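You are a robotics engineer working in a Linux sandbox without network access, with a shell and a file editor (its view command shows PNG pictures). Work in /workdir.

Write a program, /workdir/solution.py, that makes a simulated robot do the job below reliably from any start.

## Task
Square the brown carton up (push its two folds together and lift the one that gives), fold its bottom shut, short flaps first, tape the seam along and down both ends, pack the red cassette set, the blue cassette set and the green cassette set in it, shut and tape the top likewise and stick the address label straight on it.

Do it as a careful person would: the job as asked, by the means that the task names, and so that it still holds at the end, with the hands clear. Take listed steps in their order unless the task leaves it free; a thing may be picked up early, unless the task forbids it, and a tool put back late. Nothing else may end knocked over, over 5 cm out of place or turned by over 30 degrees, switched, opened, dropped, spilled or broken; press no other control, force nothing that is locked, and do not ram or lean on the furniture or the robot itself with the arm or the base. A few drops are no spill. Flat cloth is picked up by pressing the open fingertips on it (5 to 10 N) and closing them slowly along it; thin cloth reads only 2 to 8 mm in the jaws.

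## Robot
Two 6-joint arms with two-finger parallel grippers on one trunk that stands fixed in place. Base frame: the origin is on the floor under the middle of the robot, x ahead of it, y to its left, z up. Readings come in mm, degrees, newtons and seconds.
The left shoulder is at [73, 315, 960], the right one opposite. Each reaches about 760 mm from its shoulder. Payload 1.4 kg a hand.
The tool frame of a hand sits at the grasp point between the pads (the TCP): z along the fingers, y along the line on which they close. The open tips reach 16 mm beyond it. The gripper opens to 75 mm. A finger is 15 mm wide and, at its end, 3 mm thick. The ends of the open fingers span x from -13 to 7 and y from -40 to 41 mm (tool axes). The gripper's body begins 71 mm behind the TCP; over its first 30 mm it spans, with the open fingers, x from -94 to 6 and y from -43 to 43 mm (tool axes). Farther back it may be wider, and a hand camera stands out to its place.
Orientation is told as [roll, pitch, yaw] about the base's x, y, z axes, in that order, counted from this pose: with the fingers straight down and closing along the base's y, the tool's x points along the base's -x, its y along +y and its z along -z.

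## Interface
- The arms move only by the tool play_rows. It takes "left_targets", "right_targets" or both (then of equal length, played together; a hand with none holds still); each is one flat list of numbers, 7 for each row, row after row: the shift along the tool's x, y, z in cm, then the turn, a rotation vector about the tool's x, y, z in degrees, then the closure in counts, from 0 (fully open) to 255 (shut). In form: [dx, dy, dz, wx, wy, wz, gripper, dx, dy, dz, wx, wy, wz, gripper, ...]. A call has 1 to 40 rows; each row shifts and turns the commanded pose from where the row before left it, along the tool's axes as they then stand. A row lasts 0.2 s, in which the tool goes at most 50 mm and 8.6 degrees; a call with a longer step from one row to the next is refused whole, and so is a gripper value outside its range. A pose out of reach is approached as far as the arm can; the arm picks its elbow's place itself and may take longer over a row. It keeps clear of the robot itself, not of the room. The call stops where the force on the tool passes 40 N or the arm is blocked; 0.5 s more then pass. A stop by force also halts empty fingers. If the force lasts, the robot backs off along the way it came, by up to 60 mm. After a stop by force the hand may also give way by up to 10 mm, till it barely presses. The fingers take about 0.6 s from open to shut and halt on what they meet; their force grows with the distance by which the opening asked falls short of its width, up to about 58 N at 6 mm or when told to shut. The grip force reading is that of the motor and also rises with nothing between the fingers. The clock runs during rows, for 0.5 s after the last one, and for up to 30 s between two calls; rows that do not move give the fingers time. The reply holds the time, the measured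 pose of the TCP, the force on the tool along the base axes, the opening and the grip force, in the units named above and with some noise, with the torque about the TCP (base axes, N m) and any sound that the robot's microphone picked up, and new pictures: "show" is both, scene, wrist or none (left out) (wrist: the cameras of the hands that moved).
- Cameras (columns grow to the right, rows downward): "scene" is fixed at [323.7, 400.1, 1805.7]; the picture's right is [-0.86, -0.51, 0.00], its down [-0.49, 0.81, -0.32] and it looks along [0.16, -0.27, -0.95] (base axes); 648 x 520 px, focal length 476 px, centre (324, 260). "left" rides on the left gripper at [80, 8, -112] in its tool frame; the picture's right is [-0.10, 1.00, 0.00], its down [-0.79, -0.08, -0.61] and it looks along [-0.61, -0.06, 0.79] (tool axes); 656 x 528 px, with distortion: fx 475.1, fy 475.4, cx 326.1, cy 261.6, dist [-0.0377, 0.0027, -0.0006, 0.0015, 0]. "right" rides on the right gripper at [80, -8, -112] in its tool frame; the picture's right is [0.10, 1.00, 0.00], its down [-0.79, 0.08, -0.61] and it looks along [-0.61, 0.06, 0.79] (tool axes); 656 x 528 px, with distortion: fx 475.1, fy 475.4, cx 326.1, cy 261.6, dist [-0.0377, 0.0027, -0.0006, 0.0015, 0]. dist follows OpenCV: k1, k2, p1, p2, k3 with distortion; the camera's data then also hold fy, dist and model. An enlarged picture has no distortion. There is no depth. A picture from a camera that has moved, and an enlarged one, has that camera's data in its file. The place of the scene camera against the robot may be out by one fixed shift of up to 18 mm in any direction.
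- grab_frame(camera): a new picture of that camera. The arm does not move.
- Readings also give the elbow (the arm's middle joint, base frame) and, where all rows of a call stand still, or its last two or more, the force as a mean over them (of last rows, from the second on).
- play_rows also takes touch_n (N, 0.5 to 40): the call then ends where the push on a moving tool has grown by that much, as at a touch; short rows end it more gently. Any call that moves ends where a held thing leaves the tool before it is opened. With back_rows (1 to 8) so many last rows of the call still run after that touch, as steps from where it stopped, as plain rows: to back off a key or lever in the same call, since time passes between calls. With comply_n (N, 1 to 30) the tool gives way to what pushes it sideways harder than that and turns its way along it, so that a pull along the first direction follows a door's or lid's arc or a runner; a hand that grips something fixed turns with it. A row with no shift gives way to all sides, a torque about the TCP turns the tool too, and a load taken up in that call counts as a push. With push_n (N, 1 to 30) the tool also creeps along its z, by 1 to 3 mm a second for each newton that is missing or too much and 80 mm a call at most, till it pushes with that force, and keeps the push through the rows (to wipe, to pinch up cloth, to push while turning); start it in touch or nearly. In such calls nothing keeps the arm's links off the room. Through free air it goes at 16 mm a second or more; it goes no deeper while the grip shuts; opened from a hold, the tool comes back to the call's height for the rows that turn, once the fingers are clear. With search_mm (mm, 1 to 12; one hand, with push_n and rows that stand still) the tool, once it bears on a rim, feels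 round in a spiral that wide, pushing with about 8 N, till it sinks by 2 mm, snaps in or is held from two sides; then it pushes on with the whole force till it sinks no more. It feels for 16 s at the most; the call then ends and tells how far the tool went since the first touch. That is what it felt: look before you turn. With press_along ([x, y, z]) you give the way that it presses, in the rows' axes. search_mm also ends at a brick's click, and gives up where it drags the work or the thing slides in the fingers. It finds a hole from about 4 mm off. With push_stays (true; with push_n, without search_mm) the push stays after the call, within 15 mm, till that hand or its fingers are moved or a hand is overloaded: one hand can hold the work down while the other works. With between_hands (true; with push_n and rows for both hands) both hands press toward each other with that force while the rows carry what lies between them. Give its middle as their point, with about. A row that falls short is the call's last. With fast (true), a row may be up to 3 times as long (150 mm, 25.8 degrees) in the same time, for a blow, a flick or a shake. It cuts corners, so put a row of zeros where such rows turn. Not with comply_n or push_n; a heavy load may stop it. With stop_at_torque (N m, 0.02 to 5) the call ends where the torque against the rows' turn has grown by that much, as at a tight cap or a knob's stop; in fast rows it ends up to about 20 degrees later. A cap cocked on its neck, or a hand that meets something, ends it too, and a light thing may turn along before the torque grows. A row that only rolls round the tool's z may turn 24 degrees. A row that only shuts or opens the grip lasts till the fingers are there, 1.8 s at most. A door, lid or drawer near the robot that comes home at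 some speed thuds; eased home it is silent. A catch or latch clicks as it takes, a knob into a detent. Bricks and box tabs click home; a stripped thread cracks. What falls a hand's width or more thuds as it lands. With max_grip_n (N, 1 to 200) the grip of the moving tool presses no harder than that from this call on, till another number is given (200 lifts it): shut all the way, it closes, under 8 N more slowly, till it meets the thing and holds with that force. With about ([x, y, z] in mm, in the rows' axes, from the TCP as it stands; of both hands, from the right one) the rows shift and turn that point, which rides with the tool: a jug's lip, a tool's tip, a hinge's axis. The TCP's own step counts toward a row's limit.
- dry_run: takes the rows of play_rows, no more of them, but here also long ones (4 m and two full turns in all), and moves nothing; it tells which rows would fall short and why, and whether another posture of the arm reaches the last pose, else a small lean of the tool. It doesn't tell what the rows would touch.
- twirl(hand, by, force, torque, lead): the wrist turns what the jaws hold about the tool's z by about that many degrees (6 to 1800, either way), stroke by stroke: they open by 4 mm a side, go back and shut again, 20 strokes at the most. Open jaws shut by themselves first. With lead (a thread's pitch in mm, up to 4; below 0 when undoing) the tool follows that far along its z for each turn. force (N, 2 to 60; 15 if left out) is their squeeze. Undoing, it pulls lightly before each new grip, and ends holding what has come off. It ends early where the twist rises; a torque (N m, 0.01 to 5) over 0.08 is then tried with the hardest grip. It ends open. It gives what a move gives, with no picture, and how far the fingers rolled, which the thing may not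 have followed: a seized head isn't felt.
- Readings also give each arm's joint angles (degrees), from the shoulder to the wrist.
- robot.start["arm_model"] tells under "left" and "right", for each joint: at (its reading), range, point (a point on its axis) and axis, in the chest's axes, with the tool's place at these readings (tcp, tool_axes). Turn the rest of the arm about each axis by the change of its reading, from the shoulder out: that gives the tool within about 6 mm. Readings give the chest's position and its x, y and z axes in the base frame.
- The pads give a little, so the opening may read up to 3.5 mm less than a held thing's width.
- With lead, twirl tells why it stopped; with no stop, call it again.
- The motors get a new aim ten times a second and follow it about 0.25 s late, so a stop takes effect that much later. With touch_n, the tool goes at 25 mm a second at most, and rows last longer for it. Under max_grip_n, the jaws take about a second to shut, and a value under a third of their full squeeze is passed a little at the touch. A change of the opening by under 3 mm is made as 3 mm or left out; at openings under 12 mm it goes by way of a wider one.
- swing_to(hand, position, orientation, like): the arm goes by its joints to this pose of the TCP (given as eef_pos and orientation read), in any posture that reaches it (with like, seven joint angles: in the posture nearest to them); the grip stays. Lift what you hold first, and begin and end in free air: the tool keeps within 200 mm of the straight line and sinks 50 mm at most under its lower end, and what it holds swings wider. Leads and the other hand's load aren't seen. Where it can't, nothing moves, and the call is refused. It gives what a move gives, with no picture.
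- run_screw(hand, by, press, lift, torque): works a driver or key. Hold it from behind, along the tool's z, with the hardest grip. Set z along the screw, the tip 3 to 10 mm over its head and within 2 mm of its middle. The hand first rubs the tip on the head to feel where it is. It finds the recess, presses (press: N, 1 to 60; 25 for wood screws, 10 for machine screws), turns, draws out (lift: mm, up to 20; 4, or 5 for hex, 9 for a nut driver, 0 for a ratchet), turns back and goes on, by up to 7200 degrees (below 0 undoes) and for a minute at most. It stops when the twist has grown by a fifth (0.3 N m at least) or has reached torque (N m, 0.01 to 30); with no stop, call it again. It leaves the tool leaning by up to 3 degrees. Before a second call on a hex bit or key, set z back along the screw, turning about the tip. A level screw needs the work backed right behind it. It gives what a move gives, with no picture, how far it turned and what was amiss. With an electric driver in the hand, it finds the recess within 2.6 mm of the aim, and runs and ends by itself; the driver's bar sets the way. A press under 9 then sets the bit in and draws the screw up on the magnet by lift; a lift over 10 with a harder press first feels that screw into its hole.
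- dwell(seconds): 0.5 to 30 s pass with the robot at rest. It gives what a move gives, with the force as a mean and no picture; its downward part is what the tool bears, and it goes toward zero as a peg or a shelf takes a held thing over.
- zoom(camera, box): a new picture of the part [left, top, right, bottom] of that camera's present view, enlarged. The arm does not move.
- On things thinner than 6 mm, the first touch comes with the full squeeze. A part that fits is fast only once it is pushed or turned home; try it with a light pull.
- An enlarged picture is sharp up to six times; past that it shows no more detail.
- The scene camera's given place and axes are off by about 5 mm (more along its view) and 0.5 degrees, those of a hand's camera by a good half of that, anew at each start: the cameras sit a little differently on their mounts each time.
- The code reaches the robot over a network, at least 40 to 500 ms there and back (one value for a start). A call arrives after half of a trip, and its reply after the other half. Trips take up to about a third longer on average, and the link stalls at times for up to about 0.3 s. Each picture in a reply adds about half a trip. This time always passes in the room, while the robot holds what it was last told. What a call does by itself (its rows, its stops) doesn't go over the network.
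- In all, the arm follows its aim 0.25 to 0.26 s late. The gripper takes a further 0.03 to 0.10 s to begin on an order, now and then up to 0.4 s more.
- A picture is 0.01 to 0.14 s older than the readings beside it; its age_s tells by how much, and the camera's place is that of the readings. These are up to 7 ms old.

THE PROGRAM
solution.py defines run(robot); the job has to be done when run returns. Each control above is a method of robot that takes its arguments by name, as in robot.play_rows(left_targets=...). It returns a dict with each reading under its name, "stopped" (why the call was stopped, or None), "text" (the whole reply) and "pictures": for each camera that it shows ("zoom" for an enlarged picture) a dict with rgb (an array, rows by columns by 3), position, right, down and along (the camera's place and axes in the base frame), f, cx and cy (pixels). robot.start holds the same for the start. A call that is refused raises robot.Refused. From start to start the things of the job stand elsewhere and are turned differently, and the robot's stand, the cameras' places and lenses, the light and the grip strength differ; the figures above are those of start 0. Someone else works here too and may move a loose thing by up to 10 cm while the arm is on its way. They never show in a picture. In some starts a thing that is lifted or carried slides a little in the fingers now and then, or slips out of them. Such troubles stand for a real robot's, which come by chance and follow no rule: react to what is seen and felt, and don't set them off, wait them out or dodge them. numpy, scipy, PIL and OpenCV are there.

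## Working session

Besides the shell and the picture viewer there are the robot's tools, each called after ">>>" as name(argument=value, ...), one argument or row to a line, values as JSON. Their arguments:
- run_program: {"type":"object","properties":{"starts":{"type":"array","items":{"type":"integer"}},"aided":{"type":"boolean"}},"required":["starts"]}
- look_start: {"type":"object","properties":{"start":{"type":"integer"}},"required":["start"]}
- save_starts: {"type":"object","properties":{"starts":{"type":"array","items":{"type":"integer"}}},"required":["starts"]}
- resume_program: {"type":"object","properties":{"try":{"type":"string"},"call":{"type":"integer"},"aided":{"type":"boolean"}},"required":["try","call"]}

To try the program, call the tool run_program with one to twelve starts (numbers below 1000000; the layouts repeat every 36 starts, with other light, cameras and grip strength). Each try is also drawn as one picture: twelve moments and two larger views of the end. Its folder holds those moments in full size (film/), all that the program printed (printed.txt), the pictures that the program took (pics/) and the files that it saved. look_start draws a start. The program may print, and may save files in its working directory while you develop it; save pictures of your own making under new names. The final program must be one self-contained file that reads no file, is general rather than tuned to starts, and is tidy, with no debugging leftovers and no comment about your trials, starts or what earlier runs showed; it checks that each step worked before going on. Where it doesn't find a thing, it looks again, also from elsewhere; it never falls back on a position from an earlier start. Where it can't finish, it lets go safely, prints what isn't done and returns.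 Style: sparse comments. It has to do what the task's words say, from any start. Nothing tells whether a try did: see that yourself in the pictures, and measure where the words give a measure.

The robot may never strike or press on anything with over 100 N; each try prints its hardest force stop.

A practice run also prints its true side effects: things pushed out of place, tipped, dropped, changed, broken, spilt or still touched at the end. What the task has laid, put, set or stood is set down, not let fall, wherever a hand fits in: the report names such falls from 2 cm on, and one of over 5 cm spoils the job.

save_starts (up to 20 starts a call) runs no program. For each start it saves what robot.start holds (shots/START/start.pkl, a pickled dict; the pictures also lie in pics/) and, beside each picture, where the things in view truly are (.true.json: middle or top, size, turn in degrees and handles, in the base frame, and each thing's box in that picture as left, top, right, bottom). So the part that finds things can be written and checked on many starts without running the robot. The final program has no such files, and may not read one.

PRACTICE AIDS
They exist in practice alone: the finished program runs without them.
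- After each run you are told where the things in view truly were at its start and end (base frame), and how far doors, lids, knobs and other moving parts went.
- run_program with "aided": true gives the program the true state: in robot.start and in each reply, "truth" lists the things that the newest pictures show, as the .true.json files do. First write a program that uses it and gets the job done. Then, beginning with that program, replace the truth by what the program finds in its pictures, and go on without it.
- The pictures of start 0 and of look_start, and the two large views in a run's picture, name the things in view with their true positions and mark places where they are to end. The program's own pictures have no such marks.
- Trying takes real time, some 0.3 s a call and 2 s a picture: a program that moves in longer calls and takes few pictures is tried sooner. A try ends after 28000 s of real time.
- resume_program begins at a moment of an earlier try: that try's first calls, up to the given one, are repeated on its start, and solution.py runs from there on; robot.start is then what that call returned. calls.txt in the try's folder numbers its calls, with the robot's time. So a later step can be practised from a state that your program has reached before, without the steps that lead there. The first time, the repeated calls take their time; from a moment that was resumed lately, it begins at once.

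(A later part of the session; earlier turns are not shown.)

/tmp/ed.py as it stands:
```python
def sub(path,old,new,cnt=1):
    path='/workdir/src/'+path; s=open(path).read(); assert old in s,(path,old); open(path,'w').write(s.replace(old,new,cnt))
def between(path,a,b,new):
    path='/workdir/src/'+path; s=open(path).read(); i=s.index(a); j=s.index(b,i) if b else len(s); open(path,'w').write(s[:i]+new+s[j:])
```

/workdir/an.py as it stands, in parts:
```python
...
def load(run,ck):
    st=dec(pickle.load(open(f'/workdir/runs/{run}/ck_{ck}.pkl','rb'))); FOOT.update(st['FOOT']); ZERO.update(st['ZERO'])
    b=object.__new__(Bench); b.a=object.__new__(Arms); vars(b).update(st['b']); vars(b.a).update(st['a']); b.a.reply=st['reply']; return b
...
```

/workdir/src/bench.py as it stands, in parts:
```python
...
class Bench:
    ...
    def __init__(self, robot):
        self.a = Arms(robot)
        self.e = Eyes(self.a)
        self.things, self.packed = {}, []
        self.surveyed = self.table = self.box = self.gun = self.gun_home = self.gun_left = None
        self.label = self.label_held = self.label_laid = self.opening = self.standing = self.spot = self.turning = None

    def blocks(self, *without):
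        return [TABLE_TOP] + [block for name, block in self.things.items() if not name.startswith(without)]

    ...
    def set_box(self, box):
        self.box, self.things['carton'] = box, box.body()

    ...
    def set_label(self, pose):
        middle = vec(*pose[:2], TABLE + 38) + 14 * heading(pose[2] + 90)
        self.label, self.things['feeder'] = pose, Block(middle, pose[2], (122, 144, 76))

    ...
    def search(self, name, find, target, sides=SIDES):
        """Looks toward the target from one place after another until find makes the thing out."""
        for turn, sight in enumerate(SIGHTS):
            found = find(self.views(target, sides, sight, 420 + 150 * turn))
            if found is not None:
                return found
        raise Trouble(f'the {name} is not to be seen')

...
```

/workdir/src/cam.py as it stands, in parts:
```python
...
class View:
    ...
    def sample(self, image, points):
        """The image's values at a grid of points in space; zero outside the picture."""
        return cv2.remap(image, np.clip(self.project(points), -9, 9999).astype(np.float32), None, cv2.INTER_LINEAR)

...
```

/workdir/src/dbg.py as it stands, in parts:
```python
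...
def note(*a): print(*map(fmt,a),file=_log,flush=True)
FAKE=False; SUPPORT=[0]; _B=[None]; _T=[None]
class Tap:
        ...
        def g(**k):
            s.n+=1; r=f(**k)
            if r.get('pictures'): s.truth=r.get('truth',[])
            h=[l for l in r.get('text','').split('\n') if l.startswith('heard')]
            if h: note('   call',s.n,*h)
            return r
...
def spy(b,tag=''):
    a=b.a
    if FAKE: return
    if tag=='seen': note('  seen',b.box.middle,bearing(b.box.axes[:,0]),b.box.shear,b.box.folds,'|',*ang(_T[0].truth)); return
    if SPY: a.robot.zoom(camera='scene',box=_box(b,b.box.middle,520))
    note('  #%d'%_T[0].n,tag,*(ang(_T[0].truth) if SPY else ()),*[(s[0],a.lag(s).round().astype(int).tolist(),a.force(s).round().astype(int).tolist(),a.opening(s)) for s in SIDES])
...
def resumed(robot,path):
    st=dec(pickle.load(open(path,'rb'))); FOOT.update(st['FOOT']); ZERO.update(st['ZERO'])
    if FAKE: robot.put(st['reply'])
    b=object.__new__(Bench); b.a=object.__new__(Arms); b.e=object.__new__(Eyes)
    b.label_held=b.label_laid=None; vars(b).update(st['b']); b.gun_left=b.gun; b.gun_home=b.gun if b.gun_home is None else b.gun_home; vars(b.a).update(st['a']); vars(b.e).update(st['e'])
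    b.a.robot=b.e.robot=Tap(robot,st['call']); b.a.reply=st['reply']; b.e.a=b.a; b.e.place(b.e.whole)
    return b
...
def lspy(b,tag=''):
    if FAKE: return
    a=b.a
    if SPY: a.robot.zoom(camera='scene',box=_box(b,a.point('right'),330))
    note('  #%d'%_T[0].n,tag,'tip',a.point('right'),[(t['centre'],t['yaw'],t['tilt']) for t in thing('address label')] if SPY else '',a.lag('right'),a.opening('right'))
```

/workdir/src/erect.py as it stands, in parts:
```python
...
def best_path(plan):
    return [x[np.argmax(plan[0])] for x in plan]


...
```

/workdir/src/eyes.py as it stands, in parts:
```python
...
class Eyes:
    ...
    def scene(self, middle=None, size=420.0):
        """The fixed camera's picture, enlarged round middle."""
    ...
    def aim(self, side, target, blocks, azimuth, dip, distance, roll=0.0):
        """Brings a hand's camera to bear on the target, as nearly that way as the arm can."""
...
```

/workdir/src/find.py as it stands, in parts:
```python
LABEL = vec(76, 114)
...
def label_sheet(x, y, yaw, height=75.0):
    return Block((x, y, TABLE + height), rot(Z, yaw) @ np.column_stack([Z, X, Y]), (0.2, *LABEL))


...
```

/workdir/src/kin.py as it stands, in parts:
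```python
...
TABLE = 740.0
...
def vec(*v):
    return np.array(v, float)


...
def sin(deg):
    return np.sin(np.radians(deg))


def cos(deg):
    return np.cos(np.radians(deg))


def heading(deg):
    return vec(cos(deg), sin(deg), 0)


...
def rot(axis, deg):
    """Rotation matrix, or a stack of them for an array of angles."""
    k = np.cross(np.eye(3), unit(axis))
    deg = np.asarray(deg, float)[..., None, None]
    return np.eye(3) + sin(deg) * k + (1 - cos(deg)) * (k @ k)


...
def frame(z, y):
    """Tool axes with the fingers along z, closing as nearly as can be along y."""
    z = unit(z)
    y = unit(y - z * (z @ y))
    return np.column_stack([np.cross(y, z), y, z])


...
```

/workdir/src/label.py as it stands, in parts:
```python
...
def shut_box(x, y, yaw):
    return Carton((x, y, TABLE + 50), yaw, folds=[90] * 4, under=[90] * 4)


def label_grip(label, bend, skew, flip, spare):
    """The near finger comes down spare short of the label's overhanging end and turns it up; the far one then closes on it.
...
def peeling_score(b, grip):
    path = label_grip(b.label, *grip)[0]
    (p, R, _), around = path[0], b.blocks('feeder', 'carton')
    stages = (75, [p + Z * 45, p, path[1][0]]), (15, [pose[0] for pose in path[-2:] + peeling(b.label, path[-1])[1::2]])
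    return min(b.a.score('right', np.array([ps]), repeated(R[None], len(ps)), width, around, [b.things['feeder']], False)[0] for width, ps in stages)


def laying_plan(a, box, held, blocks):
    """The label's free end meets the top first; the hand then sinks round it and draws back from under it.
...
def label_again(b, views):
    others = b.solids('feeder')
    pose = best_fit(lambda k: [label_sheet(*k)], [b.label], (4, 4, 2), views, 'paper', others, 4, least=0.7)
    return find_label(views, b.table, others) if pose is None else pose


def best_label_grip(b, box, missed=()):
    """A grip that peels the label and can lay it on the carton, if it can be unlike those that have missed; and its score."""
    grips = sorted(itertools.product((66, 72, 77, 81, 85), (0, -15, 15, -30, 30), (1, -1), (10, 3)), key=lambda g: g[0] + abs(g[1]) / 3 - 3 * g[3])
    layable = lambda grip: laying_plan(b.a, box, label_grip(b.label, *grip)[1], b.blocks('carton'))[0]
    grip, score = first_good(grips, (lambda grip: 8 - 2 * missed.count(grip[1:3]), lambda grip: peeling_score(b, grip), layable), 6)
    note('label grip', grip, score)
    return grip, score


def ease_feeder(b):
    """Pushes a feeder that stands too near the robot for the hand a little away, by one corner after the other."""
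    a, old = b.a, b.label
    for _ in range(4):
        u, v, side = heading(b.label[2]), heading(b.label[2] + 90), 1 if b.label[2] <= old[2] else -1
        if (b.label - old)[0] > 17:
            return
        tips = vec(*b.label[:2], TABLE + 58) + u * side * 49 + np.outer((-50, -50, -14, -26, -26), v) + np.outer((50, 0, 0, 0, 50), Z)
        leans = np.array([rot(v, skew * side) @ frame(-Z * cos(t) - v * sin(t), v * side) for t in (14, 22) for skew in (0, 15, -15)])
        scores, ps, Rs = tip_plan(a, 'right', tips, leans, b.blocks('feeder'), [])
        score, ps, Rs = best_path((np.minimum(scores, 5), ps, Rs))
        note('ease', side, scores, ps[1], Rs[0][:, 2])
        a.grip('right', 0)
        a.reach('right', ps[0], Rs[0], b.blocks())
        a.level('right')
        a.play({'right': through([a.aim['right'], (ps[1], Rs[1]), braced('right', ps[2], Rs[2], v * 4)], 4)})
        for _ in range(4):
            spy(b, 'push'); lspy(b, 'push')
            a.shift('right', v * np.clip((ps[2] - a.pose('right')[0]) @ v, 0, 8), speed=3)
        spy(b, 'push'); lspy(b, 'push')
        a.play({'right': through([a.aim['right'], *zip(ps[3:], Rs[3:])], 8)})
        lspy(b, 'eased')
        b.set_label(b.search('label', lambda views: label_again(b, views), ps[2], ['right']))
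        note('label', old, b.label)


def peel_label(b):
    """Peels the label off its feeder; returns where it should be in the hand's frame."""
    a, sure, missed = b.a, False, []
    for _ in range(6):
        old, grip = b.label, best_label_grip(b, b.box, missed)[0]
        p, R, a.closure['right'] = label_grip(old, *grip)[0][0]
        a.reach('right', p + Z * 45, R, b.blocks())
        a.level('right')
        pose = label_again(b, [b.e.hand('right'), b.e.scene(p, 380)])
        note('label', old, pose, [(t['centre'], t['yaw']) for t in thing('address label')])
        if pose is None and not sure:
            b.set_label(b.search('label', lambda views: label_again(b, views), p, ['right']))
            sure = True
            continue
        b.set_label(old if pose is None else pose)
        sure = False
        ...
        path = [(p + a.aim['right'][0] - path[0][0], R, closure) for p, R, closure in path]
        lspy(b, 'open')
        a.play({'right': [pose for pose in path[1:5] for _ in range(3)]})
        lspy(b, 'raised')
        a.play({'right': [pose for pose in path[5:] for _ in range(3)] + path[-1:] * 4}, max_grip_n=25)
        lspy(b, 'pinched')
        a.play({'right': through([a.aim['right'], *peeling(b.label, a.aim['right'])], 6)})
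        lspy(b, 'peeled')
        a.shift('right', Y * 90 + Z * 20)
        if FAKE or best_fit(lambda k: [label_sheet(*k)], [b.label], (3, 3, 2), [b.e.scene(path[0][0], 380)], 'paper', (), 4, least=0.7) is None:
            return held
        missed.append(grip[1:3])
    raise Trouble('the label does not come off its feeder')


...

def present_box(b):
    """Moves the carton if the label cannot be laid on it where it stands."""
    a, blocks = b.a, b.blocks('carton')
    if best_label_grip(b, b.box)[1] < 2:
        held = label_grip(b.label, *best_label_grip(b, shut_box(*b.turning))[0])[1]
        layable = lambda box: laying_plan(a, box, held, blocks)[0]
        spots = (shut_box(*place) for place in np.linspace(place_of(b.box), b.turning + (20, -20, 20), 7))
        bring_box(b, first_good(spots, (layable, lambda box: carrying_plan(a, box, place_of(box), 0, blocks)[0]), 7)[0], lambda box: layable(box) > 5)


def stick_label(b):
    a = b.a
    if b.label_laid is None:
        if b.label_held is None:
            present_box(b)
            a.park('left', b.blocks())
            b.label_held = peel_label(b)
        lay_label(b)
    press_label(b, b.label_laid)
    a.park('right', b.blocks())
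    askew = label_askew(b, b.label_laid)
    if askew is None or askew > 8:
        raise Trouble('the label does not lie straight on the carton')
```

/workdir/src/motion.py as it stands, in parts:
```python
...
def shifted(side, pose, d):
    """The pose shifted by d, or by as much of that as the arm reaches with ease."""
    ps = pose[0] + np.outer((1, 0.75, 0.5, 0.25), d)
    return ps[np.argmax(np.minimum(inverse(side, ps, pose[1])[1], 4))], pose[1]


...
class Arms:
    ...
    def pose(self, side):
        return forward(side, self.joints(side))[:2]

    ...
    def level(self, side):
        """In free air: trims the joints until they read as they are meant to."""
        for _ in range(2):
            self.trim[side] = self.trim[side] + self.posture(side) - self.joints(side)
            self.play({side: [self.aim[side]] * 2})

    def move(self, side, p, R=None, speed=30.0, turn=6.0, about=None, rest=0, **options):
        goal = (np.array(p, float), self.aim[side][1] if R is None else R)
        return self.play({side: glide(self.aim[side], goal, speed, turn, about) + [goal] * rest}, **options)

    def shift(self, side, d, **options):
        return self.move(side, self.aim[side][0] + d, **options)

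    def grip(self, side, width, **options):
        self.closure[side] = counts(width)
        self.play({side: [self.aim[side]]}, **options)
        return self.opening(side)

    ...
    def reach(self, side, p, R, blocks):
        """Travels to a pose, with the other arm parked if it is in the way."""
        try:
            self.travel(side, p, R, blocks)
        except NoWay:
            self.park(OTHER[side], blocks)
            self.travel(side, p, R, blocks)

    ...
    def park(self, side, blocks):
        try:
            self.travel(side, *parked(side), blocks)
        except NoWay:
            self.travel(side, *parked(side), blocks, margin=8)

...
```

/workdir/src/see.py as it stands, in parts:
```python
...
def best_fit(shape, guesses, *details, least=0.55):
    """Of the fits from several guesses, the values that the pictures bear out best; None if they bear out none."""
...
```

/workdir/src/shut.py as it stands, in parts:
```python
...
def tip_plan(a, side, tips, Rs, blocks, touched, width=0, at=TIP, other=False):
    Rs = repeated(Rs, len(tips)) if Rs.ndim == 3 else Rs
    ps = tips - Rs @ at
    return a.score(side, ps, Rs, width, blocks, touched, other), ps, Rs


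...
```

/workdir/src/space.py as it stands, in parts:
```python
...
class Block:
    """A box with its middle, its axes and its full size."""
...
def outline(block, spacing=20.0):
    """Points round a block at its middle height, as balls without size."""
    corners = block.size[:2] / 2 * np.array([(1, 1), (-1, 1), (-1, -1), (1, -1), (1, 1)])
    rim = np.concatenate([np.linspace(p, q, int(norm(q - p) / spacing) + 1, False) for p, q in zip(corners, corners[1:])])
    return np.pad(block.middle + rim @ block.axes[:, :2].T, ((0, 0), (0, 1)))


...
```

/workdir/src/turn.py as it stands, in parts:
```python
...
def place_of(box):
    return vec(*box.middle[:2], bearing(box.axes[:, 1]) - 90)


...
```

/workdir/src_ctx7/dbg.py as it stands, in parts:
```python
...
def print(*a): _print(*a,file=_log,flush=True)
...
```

View /tmp/m.png

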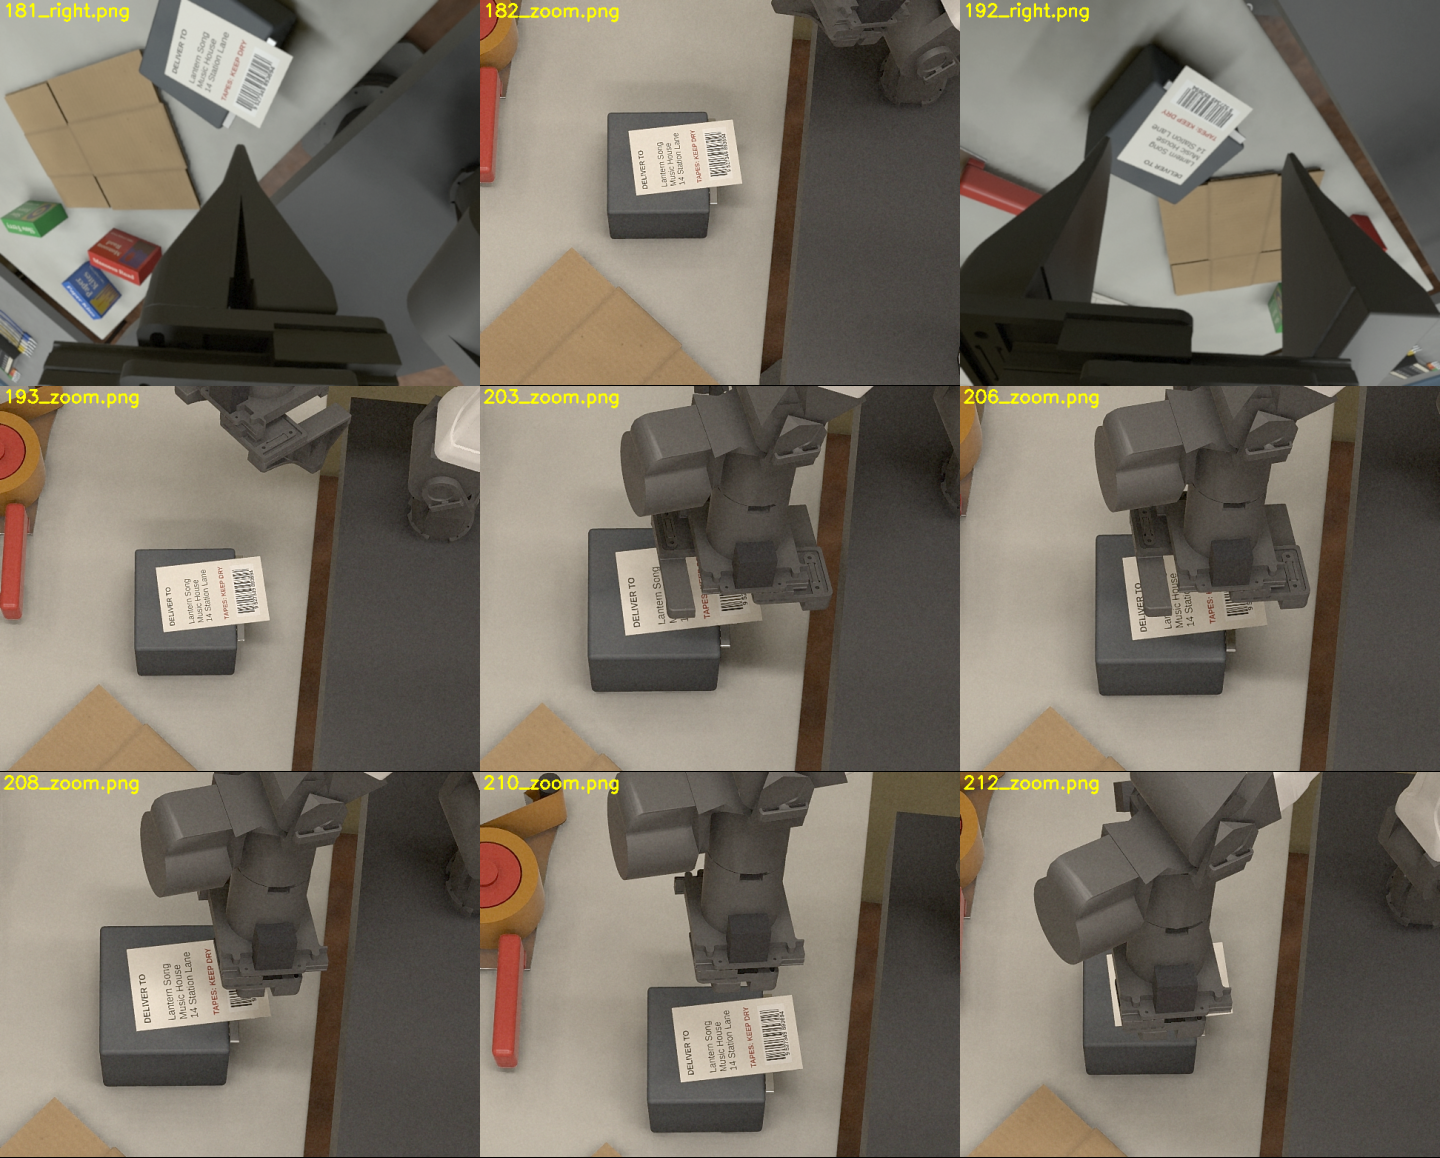

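```bash
cd /workdir && grep -n "def label_sheet" -A4 src/*.py | head; grep -n "def best_fit" -A10 src/see.py src/find.py; python3 - <<'EOF'
from ed import *
between('label.py','def ease_feeder(b):','def peel_label(b):','''def ease_feeder(b):
    """Pushes a feeder that stands too near the robot for the hand a little away, by one corner after the other."""
    a, old = b.a, b.label
    for _ in range(4):
        u, v, side = heading(b.label[2]), heading(b.label[2] + 90), 1 if b.label[2] <= old[2] else -1
        if (b.label - old)[0] > 17:
            return
        tips = vec(*b.label[:2], TABLE + 58) + u * side * 50 + np.outer((-50, -50, -16), v) + np.outer((50, 0, 0), Z)
        leans = np.array([rot(v, skew * side) @ frame(-Z * cos(t) - v * sin(t), v * side) for t in (14, 22) for skew in (0, 15, -15)])
        scores, ps, Rs = tip_plan(a, 'right', tips, leans, b.blocks('feeder'), [])
        score, ps, Rs = best_path((np.minimum(scores, 5), ps, Rs))
        note('ease', side, scores, ps[1], Rs[0][:, 2])
        if score < 0:
            return
        a.grip('right', 0)
        a.reach('right', ps[0], Rs[0], b.blocks())
        a.level('right')
        a.move('right', ps[1], speed=6)
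        for _ in range(12):
            a.shift('right', v * np.clip((ps[2] - a.pose('right')[0]) @ v, 0, 8), speed=4)
        spy(b, 'push'); lspy(b, 'push')
        a.move('right', a.pose('right')[0] - v * 8 + u * side * 10, speed=6)
        a.shift('right', Z * 50)
        b.set_label(b.search('label', lambda views: label_again(b, views), ps[2], ['right']))
        note('label', old, b.label)


def label_stays(b):
    """Whether the label is still on its feeder; the right hand moves aside if it hides that from the fixed camera."""
    middle = vec(*b.label[:2], TABLE + 75)
    for d in (Z * 20, -Y * 60, X * 90):
        b.a.move('right', *shifted('right', b.a.aim['right'], d))
        view = b.e.scene(middle, 380)
        if view.sample(view.free, outline(Block(middle, b.label[2], (*LABEL, 0)))[:, :3]).mean() > 0.6:
            break
    return not FAKE and best_fit(lambda k: [label_sheet(*k)], [b.label], (3, 3, 2), [view], 'paper', (), 4, least=0.7) is not None


''')
sub('label.py','''        a.shift('right', Y * 90 + Z * 20)
        if FAKE or best_fit(lambda k: [label_sheet(*k)], [b.label], (3, 3, 2), [b.e.scene(path[0][0], 380)], 'paper', (), 4, least=0.7) is None:
''','''        if not label_stays(b):
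''')
sub('label.py','''    if askew is None or askew > 8:
''','''    if askew is None and label_stays(b):
        b.label_laid = None
    if askew is None or askew > 8:
''')
sub('label.py','''    grips = sorted(itertools.product((66, 72, 77, 81, 85), (0, -15, 15, -30, 30), (1, -1), (10, 3)), key=lambda g: g[0] + abs(g[1]) / 3 - 3 * g[3])
''','''    grips = sorted(itertools.product((66, 72, 77, 81), (0, -15, 15, -30, 30), (1, -1), (10, 5)), key=lambda g: g[0] + abs(g[1]) / 3 - 1.5 * g[3])
''')
EOF
grep -n FAKE strip.py; ./mk3.sh 1 088_start141 1 xe; cat > t141.py <<'EOF'
from an import *
for run in ('084_start121','084_start124','084_start126','085_start135','085_start141'):
    b=load(run,11); print(run,b.label,place_of(b.box),b.turning)
    if '141' in run: b.set_label(b.label+(32,0,0))
    best_label_grip(b,b.box); best_label_grip(b,shut_box(*b.turning))
    for bend in (66,72,77,81):
        print(bend,' '.join('%d/%d:%d,%d'%(sk,fl,peeling_score(b,(bend,sk,fl,5)),laying_plan(b.a,shut_box(*b.turning),label_grip(b.label,bend,sk,fl,5)[1],b.blocks('carton'))[0]) for sk in (-45,-30,-15,0,15,30) for fl in (1,-1)))
EOF
python3 t141.py
```

```text
src/find.py:10:def label_sheet(x, y, yaw, height=75.0):
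src/find.py-11-    return Block((x, y, TABLE + height), rot(Z, yaw) @ np.column_stack([Z, X, Y]), (0.2, *LABEL))
src/find.py-12-
src/find.py-13-
src/find.py-14-def find_table(views):
src/see.py:124:def best_fit(shape, guesses, *details, least=0.55):
src/see.py-125-    """Of the fits from several guesses, the values that the pictures bear out best; None if they bear out none."""
src/see.py-126-    values, best = None, least
src/see.py-127-    for guess in guesses:
src/see.py-128-        found, support, _ = fit(shape, guess, *details)
src/see.py-129-        if support > best:
src/see.py-130-            values, best = found, support
src/see.py-131-        if best > 0.85:
src/see.py-132-            break
src/see.py-133-    SUPPORT[0] = best * 100
src/see.py-134-    return values
6:text=text.replace('FAKE or ','').replace(' and not FAKE','')
resume /workdir/runs/088_start141/ck_1.pkl 99
084_start121 [ 291.6 -426.8  -71.2] [483.3 -45.6 -33.5] [435.  40.   7.]
label grip (72 -15 -1 10) -18.9
label grip (81 30 1 10) 6
66 -45/1:0,-55 -45/-1:-7,-21 -30/1:1,-46 -30/-1:-7,6 -15/1:10,-27 -15/-1:-20,8 0/1:15,-9 0/-1:-34,8 15/1:9,1 15/-1:-46,8 30/1:1,7 30/-1:-58,8
72 -45/1:3,-55 -45/-1:-3,-21 -30/1:6,-46 -30/-1:-6,6 -15/1:15,-27 -15/-1:-17,8 0/1:15,-9 0/-1:-30,8 15/1:10,1 15/-1:-41,8 30/1:2,7 30/-1:-51,8
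77 -45/1:6,-54 -45/-1:0,-22 -30/1:9,-47 -30/-1:-4,6 -15/1:15,-28 -15/-1:-15,8 0/1:15,-10 0/-1:-27,8 15/1:14,0 15/-1:-37,8 30/1:5,7 30/-1:-47,8
81 -45/1:9,-54 -45/-1:0,-23 -30/1:13,-48 -30/-1:-3,6 -15/1:15,-29 -15/-1:-13,8 0/1:15,-11 0/-1:-24,8 15/1:15,0 15/-1:-34,8 30/1:7,6 30/-1:-43,8
084_start124 [ 379.5 -329.3  -60.8] [489.6 -59.7 -40.8] [435.  40.   7.]
label grip (81 0 -1 10) -4.8
label grip (81 -30 -1 10) 6
66 -45/1:11,-53 -45/-1:-2,-22 -30/1:14,-48 -30/-1:1,6 -15/1:15,-28 -15/-1:2,8 0/1:15,-11 0/-1:-8,8 15/1:9,0 15/-1:-21,8 30/1:1,5 30/-1:-36,8
72 -45/1:12,-53 -45/-1:-1,-22 -30/1:15,-48 -30/-1:2,6 -15/1:15,-28 -15/-1:2,8 0/1:15,-11 0/-1:-7,8 15/1:10,0 15/-1:-18,8 30/1:2,5 30/-1:-31,8
77 -45/1:15,-53 -45/-1:0,-23 -30/1:15,-49 -30/-1:5,6 -15/1:15,-29 -15/-1:3,8 0/1:15,-11 0/-1:-5,8 15/1:14,0 15/-1:-16,8 30/1:5,5 30/-1:-28,8
81 -45/1:15,-52 -45/-1:0,-24 -30/1:15,-50 -30/-1:9,6 -15/1:15,-30 -15/-1:4,8 0/1:15,-12 0/-1:-4,8 15/1:15,-1 15/-1:-15,8 30/1:5,5 30/-1:-26,8
084_start126 [ 418.8 -418.5  -75.4] [489.8 -38.8 -38.3] [435.  10.   4.]
label grip (81 0 -1 10) -7.9
label grip (81 -30 -1 10) 5.9
66 -45/1:11,-56 -45/-1:-2,-25 -30/1:14,-46 -30/-1:1,6 -15/1:15,-26 -15/-1:-1,8 0/1:15,-8 0/-1:-10,8 15/1:9,3 15/-1:-21,8 30/1:1,8 30/-1:-35,8
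72 -45/1:12,-56 -45/-1:-1,-25 -30/1:15,-46 -30/-1:2,6 -15/1:15,-26 -15/-1:-1,8 0/1:15,-8 0/-1:-9,8 15/1:10,3 15/-1:-19,8 30/1:2,8 30/-1:-31,8
77 -45/1:15,-56 -45/-1:0,-26 -30/1:15,-47 -30/-1:5,6 -15/1:15,-27 -15/-1:0,8 0/1:15,-9 0/-1:-8,8 15/1:14,3 15/-1:-18,8 30/1:3,8 30/-1:-29,8
81 -45/1:15,-55 -45/-1:0,-27 -30/1:15,-48 -30/-1:5,6 -15/1:15,-28 -15/-1:0,8 0/1:15,-9 0/-1:-7,8 15/1:14,2 15/-1:-16,8 30/1:-1,8 30/-1:-27,8
085_start135 [ 264.7 -213.1 -105.7] [521.3 -10.9 -33.4] [435.  40.   7.]
label grip (81 15 -1 5) 6
label grip (77 -15 -1 10) 6
66 -45/1:-93,-57 -45/-1:-2,-22 -30/1:-51,-44 -30/-1:1,6 -15/1:-38,-24 -15/-1:0,8 0/1:-20,-7 0/-1:-3,8 15/1:-19,3 15/-1:-7,8 30/1:-15,8 30/-1:-12,8
72 -45/1:-55,-57 -45/-1:-1,-22 -30/1:-44,-44 -30/-1:2,6 -15/1:-31,-24 -15/-1:5,8 0/1:-16,-7 0/-1:2,8 15/1:-16,3 15/-1:0,8 30/1:-12,8 30/-1:-8,8
77 -45/1:-50,-57 -45/-1:0,-23 -30/1:-39,-45 -30/-1:5,6 -15/1:-27,-25 -15/-1:10,8 0/1:-12,-7 0/-1:7,8 15/1:-13,3 15/-1:4,8 30/1:-12,8 30/-1:-3,8
81 -45/1:-46,-56 -45/-1:0,-24 -30/1:-36,-46 -30/-1:9,6 -15/1:-24,-26 -15/-1:12,8 0/1:-10,-8 0/-1:9,8 15/1:-10,2 15/-1:6,8 30/1:-12,8 30/-1:0,8
085_start141 [ 244.4 -206.7  -83.4] [503.1  -8.8 -33.4] [435.  40.   7.]
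label grip (81 30 -1 10) 6
label grip (81 0 -1 5) 6
66 -45/1:-45,-53 -45/-1:-2,-21 -30/1:-25,-48 -30/-1:0,6 -15/1:-3,-29 -15/-1:0,8 0/1:1,-11 0/-1:-5,8 15/1:4,0 15/-1:-7,8 30/1:1,5 30/-1:-5,8
72 -45/1:-39,-53 -45/-1:-1,-21 -30/1:-20,-48 -30/-1:2,6 -15/1:-1,-29 -15/-1:2,8 0/1:7,-11 0/-1:1,8 15/1:9,0 15/-1:-1,8 30/1:2,5 30/-1:0,8
77 -45/1:-34,-52 -45/-1:0,-22 -30/1:-17,-49 -30/-1:5,6 -15/1:0,-30 -15/-1:4,8 0/1:13,-12 0/-1:4,8 15/1:14,0 15/-1:2,8 30/1:5,5 30/-1:7,8
81 -45/1:-31,-52 -45/-1:0,-23 -30/1:-15,-50 -30/-1:8,6 -15/1:1,-31 -15/-1:6,8 0/1:15,-12 0/-1:6,8 15/1:15,-1 15/-1:7,8 30/1:9,5 30/-1:12,8
```

```bash
cd /workdir && python3 - <<'EOF'
from ed import *
sub('label.py','''    grips = sorted(itertools.product((66, 72, 77, 81), (0, -15, 15, -30, 30), (1, -1), (10, 5)), key=lambda g: g[0] + abs(g[1]) / 3 - 1.5 * g[3])
''','''    grips = sorted(itertools.product((66, 72, 77, 81), (0, -15, 15, -30, 30), (1, -1), (10, 5)),
                   key=lambda grip: max(grip[0], 2 * grip[0] - 77) + abs(grip[1]) / 3 - 1.5 * grip[3])
''')
sub('label.py','''def present_box(b):
    """Moves the carton if the label cannot be laid on it where it stands."""
    a, blocks = b.a, b.blocks('carton')
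    if best_label_grip(b, b.box)[1] < 2:
''','''def arrange(b):
    """Moves the feeder or the carton if the label cannot be peeled and laid as they stand."""
    if not b.eased and b.label[0] < 300 and all(best_label_grip(b, box)[1] < 2 for box in (b.box, shut_box(*b.turning))):
        b.eased = True
        ease_feeder(b)
    a, blocks = b.a, b.blocks('carton')
    if best_label_grip(b, b.box)[1] < 2:
''')
sub('label.py','''            present_box(b)
            a.park('left', b.blocks())
''','')
sub('label.py','''    for _ in range(6):
        old, grip = b.label, best_label_grip(b, b.box, missed)[0]
''','''    for _ in range(6):
        arrange(b)
        a.park('left', b.blocks())
        old, grip = b.label, best_label_grip(b, b.box, missed)[0]
''')
sub('label.py',"return not FAKE and best_fit(lambda k: [label_sheet(*k)], [b.label], (3, 3, 2), [view], 'paper', (), 4, least=0.7) is not None","return best_fit(lambda k: [label_sheet(*k)], [b.label], (3, 3, 2), [view], 'paper', (), 4, least=0.7) is not None and not FAKE")
sub('bench.py',"self.things, self.packed = {}, []","self.things, self.packed, self.eased = {}, [], False")
sub('dbg.py',"b.label_held=b.label_laid=None; vars(b)","b.label_held=b.label_laid=None; b.eased=False; vars(b)")
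EOF
cat > src/xe.py <<'EOF'
def extra(b):
    b.a.park('left', b.blocks())
    b.set_box(shut_box(*b.turning))
    b.label_held=peel_label(b)
    lspy(b,'end')
EOF
sed -i 's/vars(b).update(st\[.b.\]); vars(b.a)/b.eased=False; &/' an.py; ./mk3.sh 1 088_start141 1 xe; sed -n '/^def peel_label/,/^def label_in_hand/p' src/label.py
```

```text
resume /workdir/runs/088_start141/ck_1.pkl 99
def peel_label(b):
    """Peels the label off its feeder; returns where it should be in the hand's frame."""
    a, sure, missed = b.a, False, []
    for _ in range(6):
        arrange(b)
        a.park('left', b.blocks())
        old, grip = b.label, best_label_grip(b, b.box, missed)[0]
        p, R, a.closure['right'] = label_grip(old, *grip)[0][0]
        a.reach('right', p + Z * 45, R, b.blocks())
        a.level('right')
        pose = label_again(b, [b.e.hand('right'), b.e.scene(p, 380)])
        note('label', old, pose, [(t['centre'], t['yaw']) for t in thing('address label')])
        if pose is None and not sure:
            b.set_label(b.search('label', lambda views: label_again(b, views), p, ['right']))
            sure = True
            continue
        b.set_label(old if pose is None else pose)
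        sure = False
        if norm(b.label - old) > 10:
            continue
        path, held = label_grip(b.label, *grip)
        a.move('right', *path[0][:2], speed=8)
        a.shift('right', np.clip(a.lag('right', np.zeros(3)), -3, 3), speed=4)
        path = [(p + a.aim['right'][0] - path[0][0], R, closure) for p, R, closure in path]
        lspy(b, 'open')
        a.play({'right': [pose for pose in path[1:5] for _ in range(3)]})
        lspy(b, 'raised')
        a.play({'right': [pose for pose in path[5:] for _ in range(3)] + path[-1:] * 4}, max_grip_n=25)
        lspy(b, 'pinched')
        a.play({'right': through([a.aim['right'], *peeling(b.label, a.aim['right'])], 6)})
        lspy(b, 'peeled')
        if not label_stays(b):
            return held
        missed.append(grip[1:3])
    raise Trouble('the label does not come off its feeder')


def label_in_hand(b, held, views):
```

>>> resume_program(
  try="088_start141",
  call=99,
  aided=true,
)

```text
start 141: the program ran to its end; ended at 290 s after 69 calls; force stops 0; side effects: post label is still touched; picture: runs/092_start141/film.png
truly, at the start (base frame, mm): brown carton middle [455.0, 147.0, 742.0], turned -128.0 degrees; cassette set middle [263.0, 234.0, 776.0], turned -149.0 degrees; brown carton inside top [421.0, 173.0, 813.0], turned -128.0 degrees; cassette set middle [279.0, 441.0, 776.0], turned 160.0 degrees; cassette set middle [465.0, 360.0, 776.0], turned 47.0 degrees; address label middle [252.0, -204.0, 815.0], turned -83.0 degrees; brown carton right bottom flap middle [288.0, 61.0, 744.0], turned to -0.0 degrees (shut 90.0, open 0.0); brown carton back bottom flap middle [303.0, 87.0, 751.0], turned to 0.0 degrees (shut 90.0, open 0.0); brown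 carton right wall middle [351.0, 12.0, 744.0], turned to 2.0 degrees (shut 90.0, open 0.0); brown carton back wall middle [369.0, 36.0, 751.0], turned to 178.0 degrees (shut 90.0, open 0.0); brown carton right top flap middle [414.0, -36.0, 744.0], turned to -0.0 degrees (shut 90.0, open 0.0); brown carton back top flap middle [436.0, -15.0, 751.0], turned to 0.0 degrees (shut 90.0, open 0.0); label feeder middle [278.0, -201.0, 777.0], turned -83.0 degrees; brown carton left bottom flap middle [410.0, 220.0, 748.0], turned to 0.0 degrees (shut 90.0, open 0.0); brown carton front bottom flap middle [388.0, 198.0, 742.0], turned to 0.0 degrees (shut 90.0, open 0.0); brown carton left wall middle [473.0, 171.0, 748.0], turned to 2.0 degrees (shut 90.0, open 0.0)
truly, at the end (base frame, mm): cassette set middle [263.0, 234.0, 776.0], turned -149.0 degrees; brown carton inside top [421.0, 173.0, 813.0], turned -128.0 degrees; cassette set middle [279.0, 441.0, 776.0], turned 160.0 degrees; cassette set middle [465.0, 360.0, 776.0], turned 47.0 degrees; address label middle [302.0, -198.0, 923.0], turned -81.0 degrees; label feeder middle [305.0, -199.0, 777.0], turned -81.0 degrees; brown carton right top flap middle [414.0, -36.0, 744.0], turned to -0.0 degrees (shut 90.0, open 0.0); brown carton right wall middle [351.0, 12.0, 744.0], turned to 2.0 degrees (shut 90.0, open 0.0); brown carton back top flap middle [436.0, -15.0, 751.0], turned to 0.0 degrees (shut 90.0, open 0.0); brown carton back wall middle [369.0, 36.0, 751.0], turned to 178.0 degrees (shut 90.0, open 0.0); brown carton right bottom flap middle [288.0, 61.0, 744.0], turned to -0.0 degrees (shut 90.0, open 0.0); red tape gun middle [545.0, -329.0, 769.0], turned -84.0 degrees; brown carton back bottom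 flap middle [303.0, 87.0, 751.0], turned to 0.0 degrees (shut 90.0, open 0.0); brown carton front top flap middle [521.0, 96.0, 742.0], turned to 0.0 degrees (shut 90.0, open 0.0); brown carton left bottom flap middle [410.0, 220.0, 748.0], turned to 0.0 degrees (shut 90.0, open 0.0)
truly, parts that move: brown carton right bottom flap turns from 90 (shut) to 0 (open) degrees: -0 at the start, -0 to -0 on the way, -0 at the end; brown carton back bottom flap turns from 90 (shut) to 0 (open) degrees: 0 at the start, 0 to 0 on the way, 0 at the end; brown carton right wall turns from 90 (shut) to 0 (open) degrees: 2 at the start, 2 to 2 on the way, 2 at the end; brown carton back wall turns from 90 (shut) to 0 (open) degrees: 178 at the start, 178 to 178 on the way, 178 at the end; brown carton right top flap turns from 90 (shut) to 0 (open) degrees: -0 at the start, -0 to -0 on the way, -0 at the end; brown carton back top flap turns from 90 (shut) to 0 (open) degrees: 0 at the start, 0 to 0 on the way, 0 at the end; brown carton left bottom flap turns from 90 (shut) to 0 (open) degrees: 0 at the start, 0 to 0 on the way, 0 at the end; brown carton front bottom flap turns from 90 (shut) to 0 (open) degrees: 0 at the start, 0 to 0 on the way, 0 at the end
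```

```bash
cd /workdir; cut -c1-220 runs/092_start141/log.txt | sed 's/W 2.*(l (/(l (/' | head -70
```

```text
label grip (81 30 1 5) -4.3
label grip (81 30 1 5) -4.3
ease 1 [11.4 13.6  9.1 15.  15.  15. ] [ 204.7 -261.7  813.5] [-0.24 -0.03 -0.97]
  #118 push (l (0 -2 0) (-1 0 0) 75.0) (r (55 12 -16) (-12 -4 1) 0.0)
  #119 push tip [ 231.9 -264.5  814.5] (((265.0 -209.0 815.0) -75.0 0)) [ 55.3  12.4 -16.5] 0.0
label [ 244.7 -206.7  -83.3] [ 257.7 -212.6  -75.4]
ease -1 [ -7.4 -11.9   5.7   2.4  -1.9  13.1] [ 201.5 -179.7  813. ] [-0.3   0.18 -0.94]
  #143 push (l (0 -2 0) (0 0 0) 75.0) (r (52 11 -15) (-13 1 3) 0.0)
  #144 push tip [ 226.8 -166.2  813.4] (((279.0 -203.0 815.0) -81.0 0)) [ 52.5  10.8 -15.4] 0.0
label [ 244.7 -206.7  -83.3] [ 271.  -205.5  -81.1]
label grip (81 30 -1 5) 6
label grip (81 30 -1 5) 6
label [ 271.  -205.5  -81.1] [ 271.8 -206.7  -81.1] (((279.0 -203.0 815.0) -81.0))
  #160 open tip [ 246.  -206.3  816.6] (((279.0 -203.0 815.0) -81.0 0)) [ 1.9 -1.7 -2.7] 74.0
  #162 raised tip [ 263.  -204.9  833.1] (((285.0 -202.0 829.0) -81.0 0)) [ 2.7 -0.3  0.8] 74.5
  #164 pinched tip [ 245.8 -207.7  836.3] (((294.0 -201.0 834.0) -81.0 0)) [-9.7 -2.2 -2.2] 0.2
  #166 peeled tip [ 287.8 -201.2  943.7] (((301.0 -199.0 904.0) -81.0 83)) [-2.4 -0.9  0.3] 0.2
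=peel_label(b)
                 ~~~~~~~~~~^^^
  File "solution.py", line 2940, in peel_label
    if not label_stays(b):
           ~~~~~~~~~~~^^^
  File "solution.py", line 2904, in label_stays
    if view.sample(view.free, outline(Block(middle, b.label[2], (*LABEL, 0)))[:, :3]).mean() > 0.6:
       ~~~~~~~~~~~^^^^^^^^^^^^^^^^^^^^^^^^^^^^^^^^^^^^^^^^^^^^^^^^^^^^^^^^^^^^^^^^^^^
  File "solution.py", line 295, in sample
    return cv2.remap(image, np.clip(self.project(points), -9, 9999).astype(np.float32), None, cv2.INTER_LINEAR)
           ~~~~~~~~~^^^^^^^^^^^^^^^^^^^^^^^^^^^^^^^^^^^^^^^^^^^^^^^^^^^^^^^^^^^^^^^^^^^^^^^^^^^^^^^^^^^^^^^^^^^
cv2.error: OpenCV(4.12.0) /io/opencv/modules/imgproc/src/imgwarp.cpp:1821: error: (-215:Assertion failed) ((map1.type() == CV_32FC2 || map1.type() == CV_16SC2) && map2.empty()) || (map1.type() == CV_32FC1 && map2.type() 
```

```bash
cd /workdir && python3 - <<'EOF'
from ed import *
sub('label.py',"(*LABEL, 0)))[:, :3]).mean()","(*LABEL, 0)))[None, :, :3]).mean()")
EOF
SPY=0 ./mk3.sh 12 - && cp solution.py /tmp/full.py && cp -r src /tmp/src_ctx21a && (time (SOL=/tmp/full.py OMP_NUM_THREADS=1 timeout 560 python3 fake.py 33 0 2 28 2>&1 | tail -12))
```

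```text
0 ok 41s cpu 798s sim 0 !!
33 ok 90s cpu 906s sim 0 !!
2 ok 78s cpu 800s sim 2 !!
28 ok 46s cpu 797s sim 0 !!
real	2m16.728s
user	4m4.992s
sys	0m7.921s
```

```bash
cd /workdir && grep '!!' /tmp/fk/2.txt | head; grep -E 'spot|first|second|label grip|ease' /tmp/fk/{33,0,2,28}.txt | cut -c1-150; (time (SOL=/tmp/full.py OMP_NUM_THREADS=1 timeout 500 python3 fake.py 1 3 4 5 7 10 11 12 2>&1 | tail -12))
```

```text
!!REACH  play move shift fold_long shut run right (-7.2 2 [ 457.  -42. 1001.] [ 32.  57.  14.  95.  82. -27.])
!!REACH  play follow travel fold_long shut run right (-2.1 0 [ 475.  -31. 1005.] [ 32.  56.  14.  90.  82. -27.])
/tmp/fk/33.txt:spot 8 [485. -10. -35.]
/tmp/fk/33.txt:first 5.8 [-83.6  71.9 104. ] [[-0.24  0.   -0.97] [-0.    1.    0.  ] [ 0.97  0.   -0.24]] 70.0 dip -0.0
/tmp/fk/33.txt:second 9.0 [-64.4 -94.2 103.8] [[-0.5  -0.75 -0.43] [-0.87  0.43  0.25] [-0.    0.5  -0.87]]
/tmp/fk/33.txt:spot 8 [485. -10. -40.]
/tmp/fk/33.txt:first 5.2 [-86.4  71.9 104. ] [[-0.24  0.   -0.97] [ 0.    1.    0.  ] [ 0.97  0.   -0.24]] 75.0 dip -12.0
/tmp/fk/33.txt:second 9.0 [-55.6 -94.2 103.8] [[-0.   -0.87 -0.5 ] [-1.   -0.    0.  ] [-0.    0.5  -0.87]]
/tmp/fk/33.txt:label grip (81 30 -1 5) -6.2
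/tmp/fk/33.txt:label grip (81 30 1 5) 1.3
/tmp/fk/33.txt:ease 1 [15.  15.  14.7 15.  15.  15. ] [ 212.3 -259.2  813.5] [-0.24 -0.03 -0.97]
/tmp/fk/33.txt:ease 1 [15.  15.  14.7 15.  15.  15. ] [ 212.3 -259.2  813.5] [-0.24 -0.03 -0.97]
/tmp/fk/33.txt:ease 1 [15.  15.  14.7 15.  15.  15. ] [ 212.3 -259.2  813.5] [-0.24 -0.03 -0.97]
/tmp/fk/33.txt:ease 1 [15.  15.  14.7 15.  15.  15. ] [ 212.3 -259.2  813.5] [-0.24 -0.03 -0.97]
/tmp/fk/33.txt:label grip (81 30 -1 5) -6.2
/tmp/fk/33.txt:label grip (81 30 1 5) 1.3
/tmp/fk/33.txt:label grip (81 30 1 5) 1.3
/tmp/fk/0.txt:spot 8 [485. -30. -40.]
/tmp/fk/0.txt:first 5.8 [-81.3  72.  104. ] [[-0.24  0.   -0.97] [-0.    1.    0.  ] [ 0.97  0.   -0.24]] 70.0 dip 0.0
/tmp/fk/0.txt:second 9.0 [-60.7 -94.3 103.8] [[-0.5  -0.75 -0.43] [-0.87  0.43  0.25] [-0.    0.5  -0.87]]
/tmp/fk/0.txt:spot 8 [485. -50. -40.]
/tmp/fk/0.txt:first 6.1 [-88.7  72.   94. ] [[-0.34  0.   -0.94] [-0.    1.    0.  ] [ 0.94  0.   -0.34]] 75.0 dip -6.0
/tmp/fk/0.txt:second 9.0 [-59.3 -94.3 103.8] [[-0.5  -0.75 -0.43] [-0.87  0.43  0.25] [-0.    0.5  -0.87]]
/tmp/fk/0.txt:label grip (66 0 -1 10) 6
/tmp/fk/0.txt:label grip (66 0 -1 10) 6
/tmp/fk/2.txt:spot 8 [485.  10. -30.]
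/tmp/fk/2.txt:first 5.8 [-85.6  72.  104. ] [[-0.24  0.   -0.97] [ 0.    1.    0.  ] [ 0.97  0.   -0.24]] 70.0 dip 0.0
/tmp/fk/2.txt:second 9.0 [-62.4 -94.3 103.8] [[-0.5  -0.75 -0.43] [-0.87  0.43  0.25] [-0.    0.5  -0.87]]
/tmp/fk/2.txt:spot 8 [485.  10. -35.]
/tmp/fk/2.txt:first 5.2 [-84.4  72.  104. ] [[-0.24  0.   -0.97] [-0.    1.    0.  ] [ 0.97  0.   -0.24]] 75.0 dip -12.0
/tmp/fk/2.txt:second 9.0 [-57.6 -94.3 103.8] [[ 0.   -0.87 -0.5 ] [-1.   -0.    0.  ] [-0.    0.5  -0.87]]
/tmp/fk/2.txt:label grip (77 15 -1 10) 6
/tmp/fk/2.txt:label grip (77 15 -1 10) 6
/tmp/fk/2.txt:label grip (77 15 -1 10) 6
/tmp/fk/28.txt:spot 8 [485. -30. -40.]
/tmp/fk/28.txt:first 5.8 [-84.5  71.9 104. ] [[-0.24  0.   -0.97] [ 0.    1.    0.  ] [ 0.97 -0.   -0.24]] 70.0 dip 0.0
/tmp/fk/28.txt:second 9.0 [-63.5 -94.3 103.8] [[-0.5  -0.75 -0.43] [-0.87  0.43  0.25] [-0.    0.5  -0.87]]
/tmp/fk/28.txt:spot 8 [485. -30. -40.]
/tmp/fk/28.txt:first 5.2 [-85.5  71.9 104. ] [[-0.24  0.   -0.97] [-0.    1.    0.  ] [ 0.97  0.   -0.24]] 75.0 dip -12.0
/tmp/fk/28.txt:second 9.0 [-56.5 -94.3 103.8] [[ 0.   -0.87 -0.5 ] [-1.    0.   -0.  ] [-0.    0.5  -0.87]]
/tmp/fk/28.txt:label grip (66 15 -1 10) 6
/tmp/fk/28.txt:label grip (66 15 -1 10) 6
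/tmp/fk/28.txt:label grip (66 15 -1 10) 6
3 ok 41s cpu 795s sim 0 !!
1 ok 47s cpu 867s sim 0 !!
4 ok 54s cpu 838s sim 0 !!
5 ok 70s cpu 838s sim 0 !!
7 ok 44s cpu 770s sim 0 !!
11 ok 49s cpu 811s sim 0 !!
12 ok 40s cpu 809s sim 0 !!
10 NoWay('the left arm has no free way') 123s cpu 465s sim 0 !!
real	4m1.124s
user	7m32.082s
sys	0m11.970s
```

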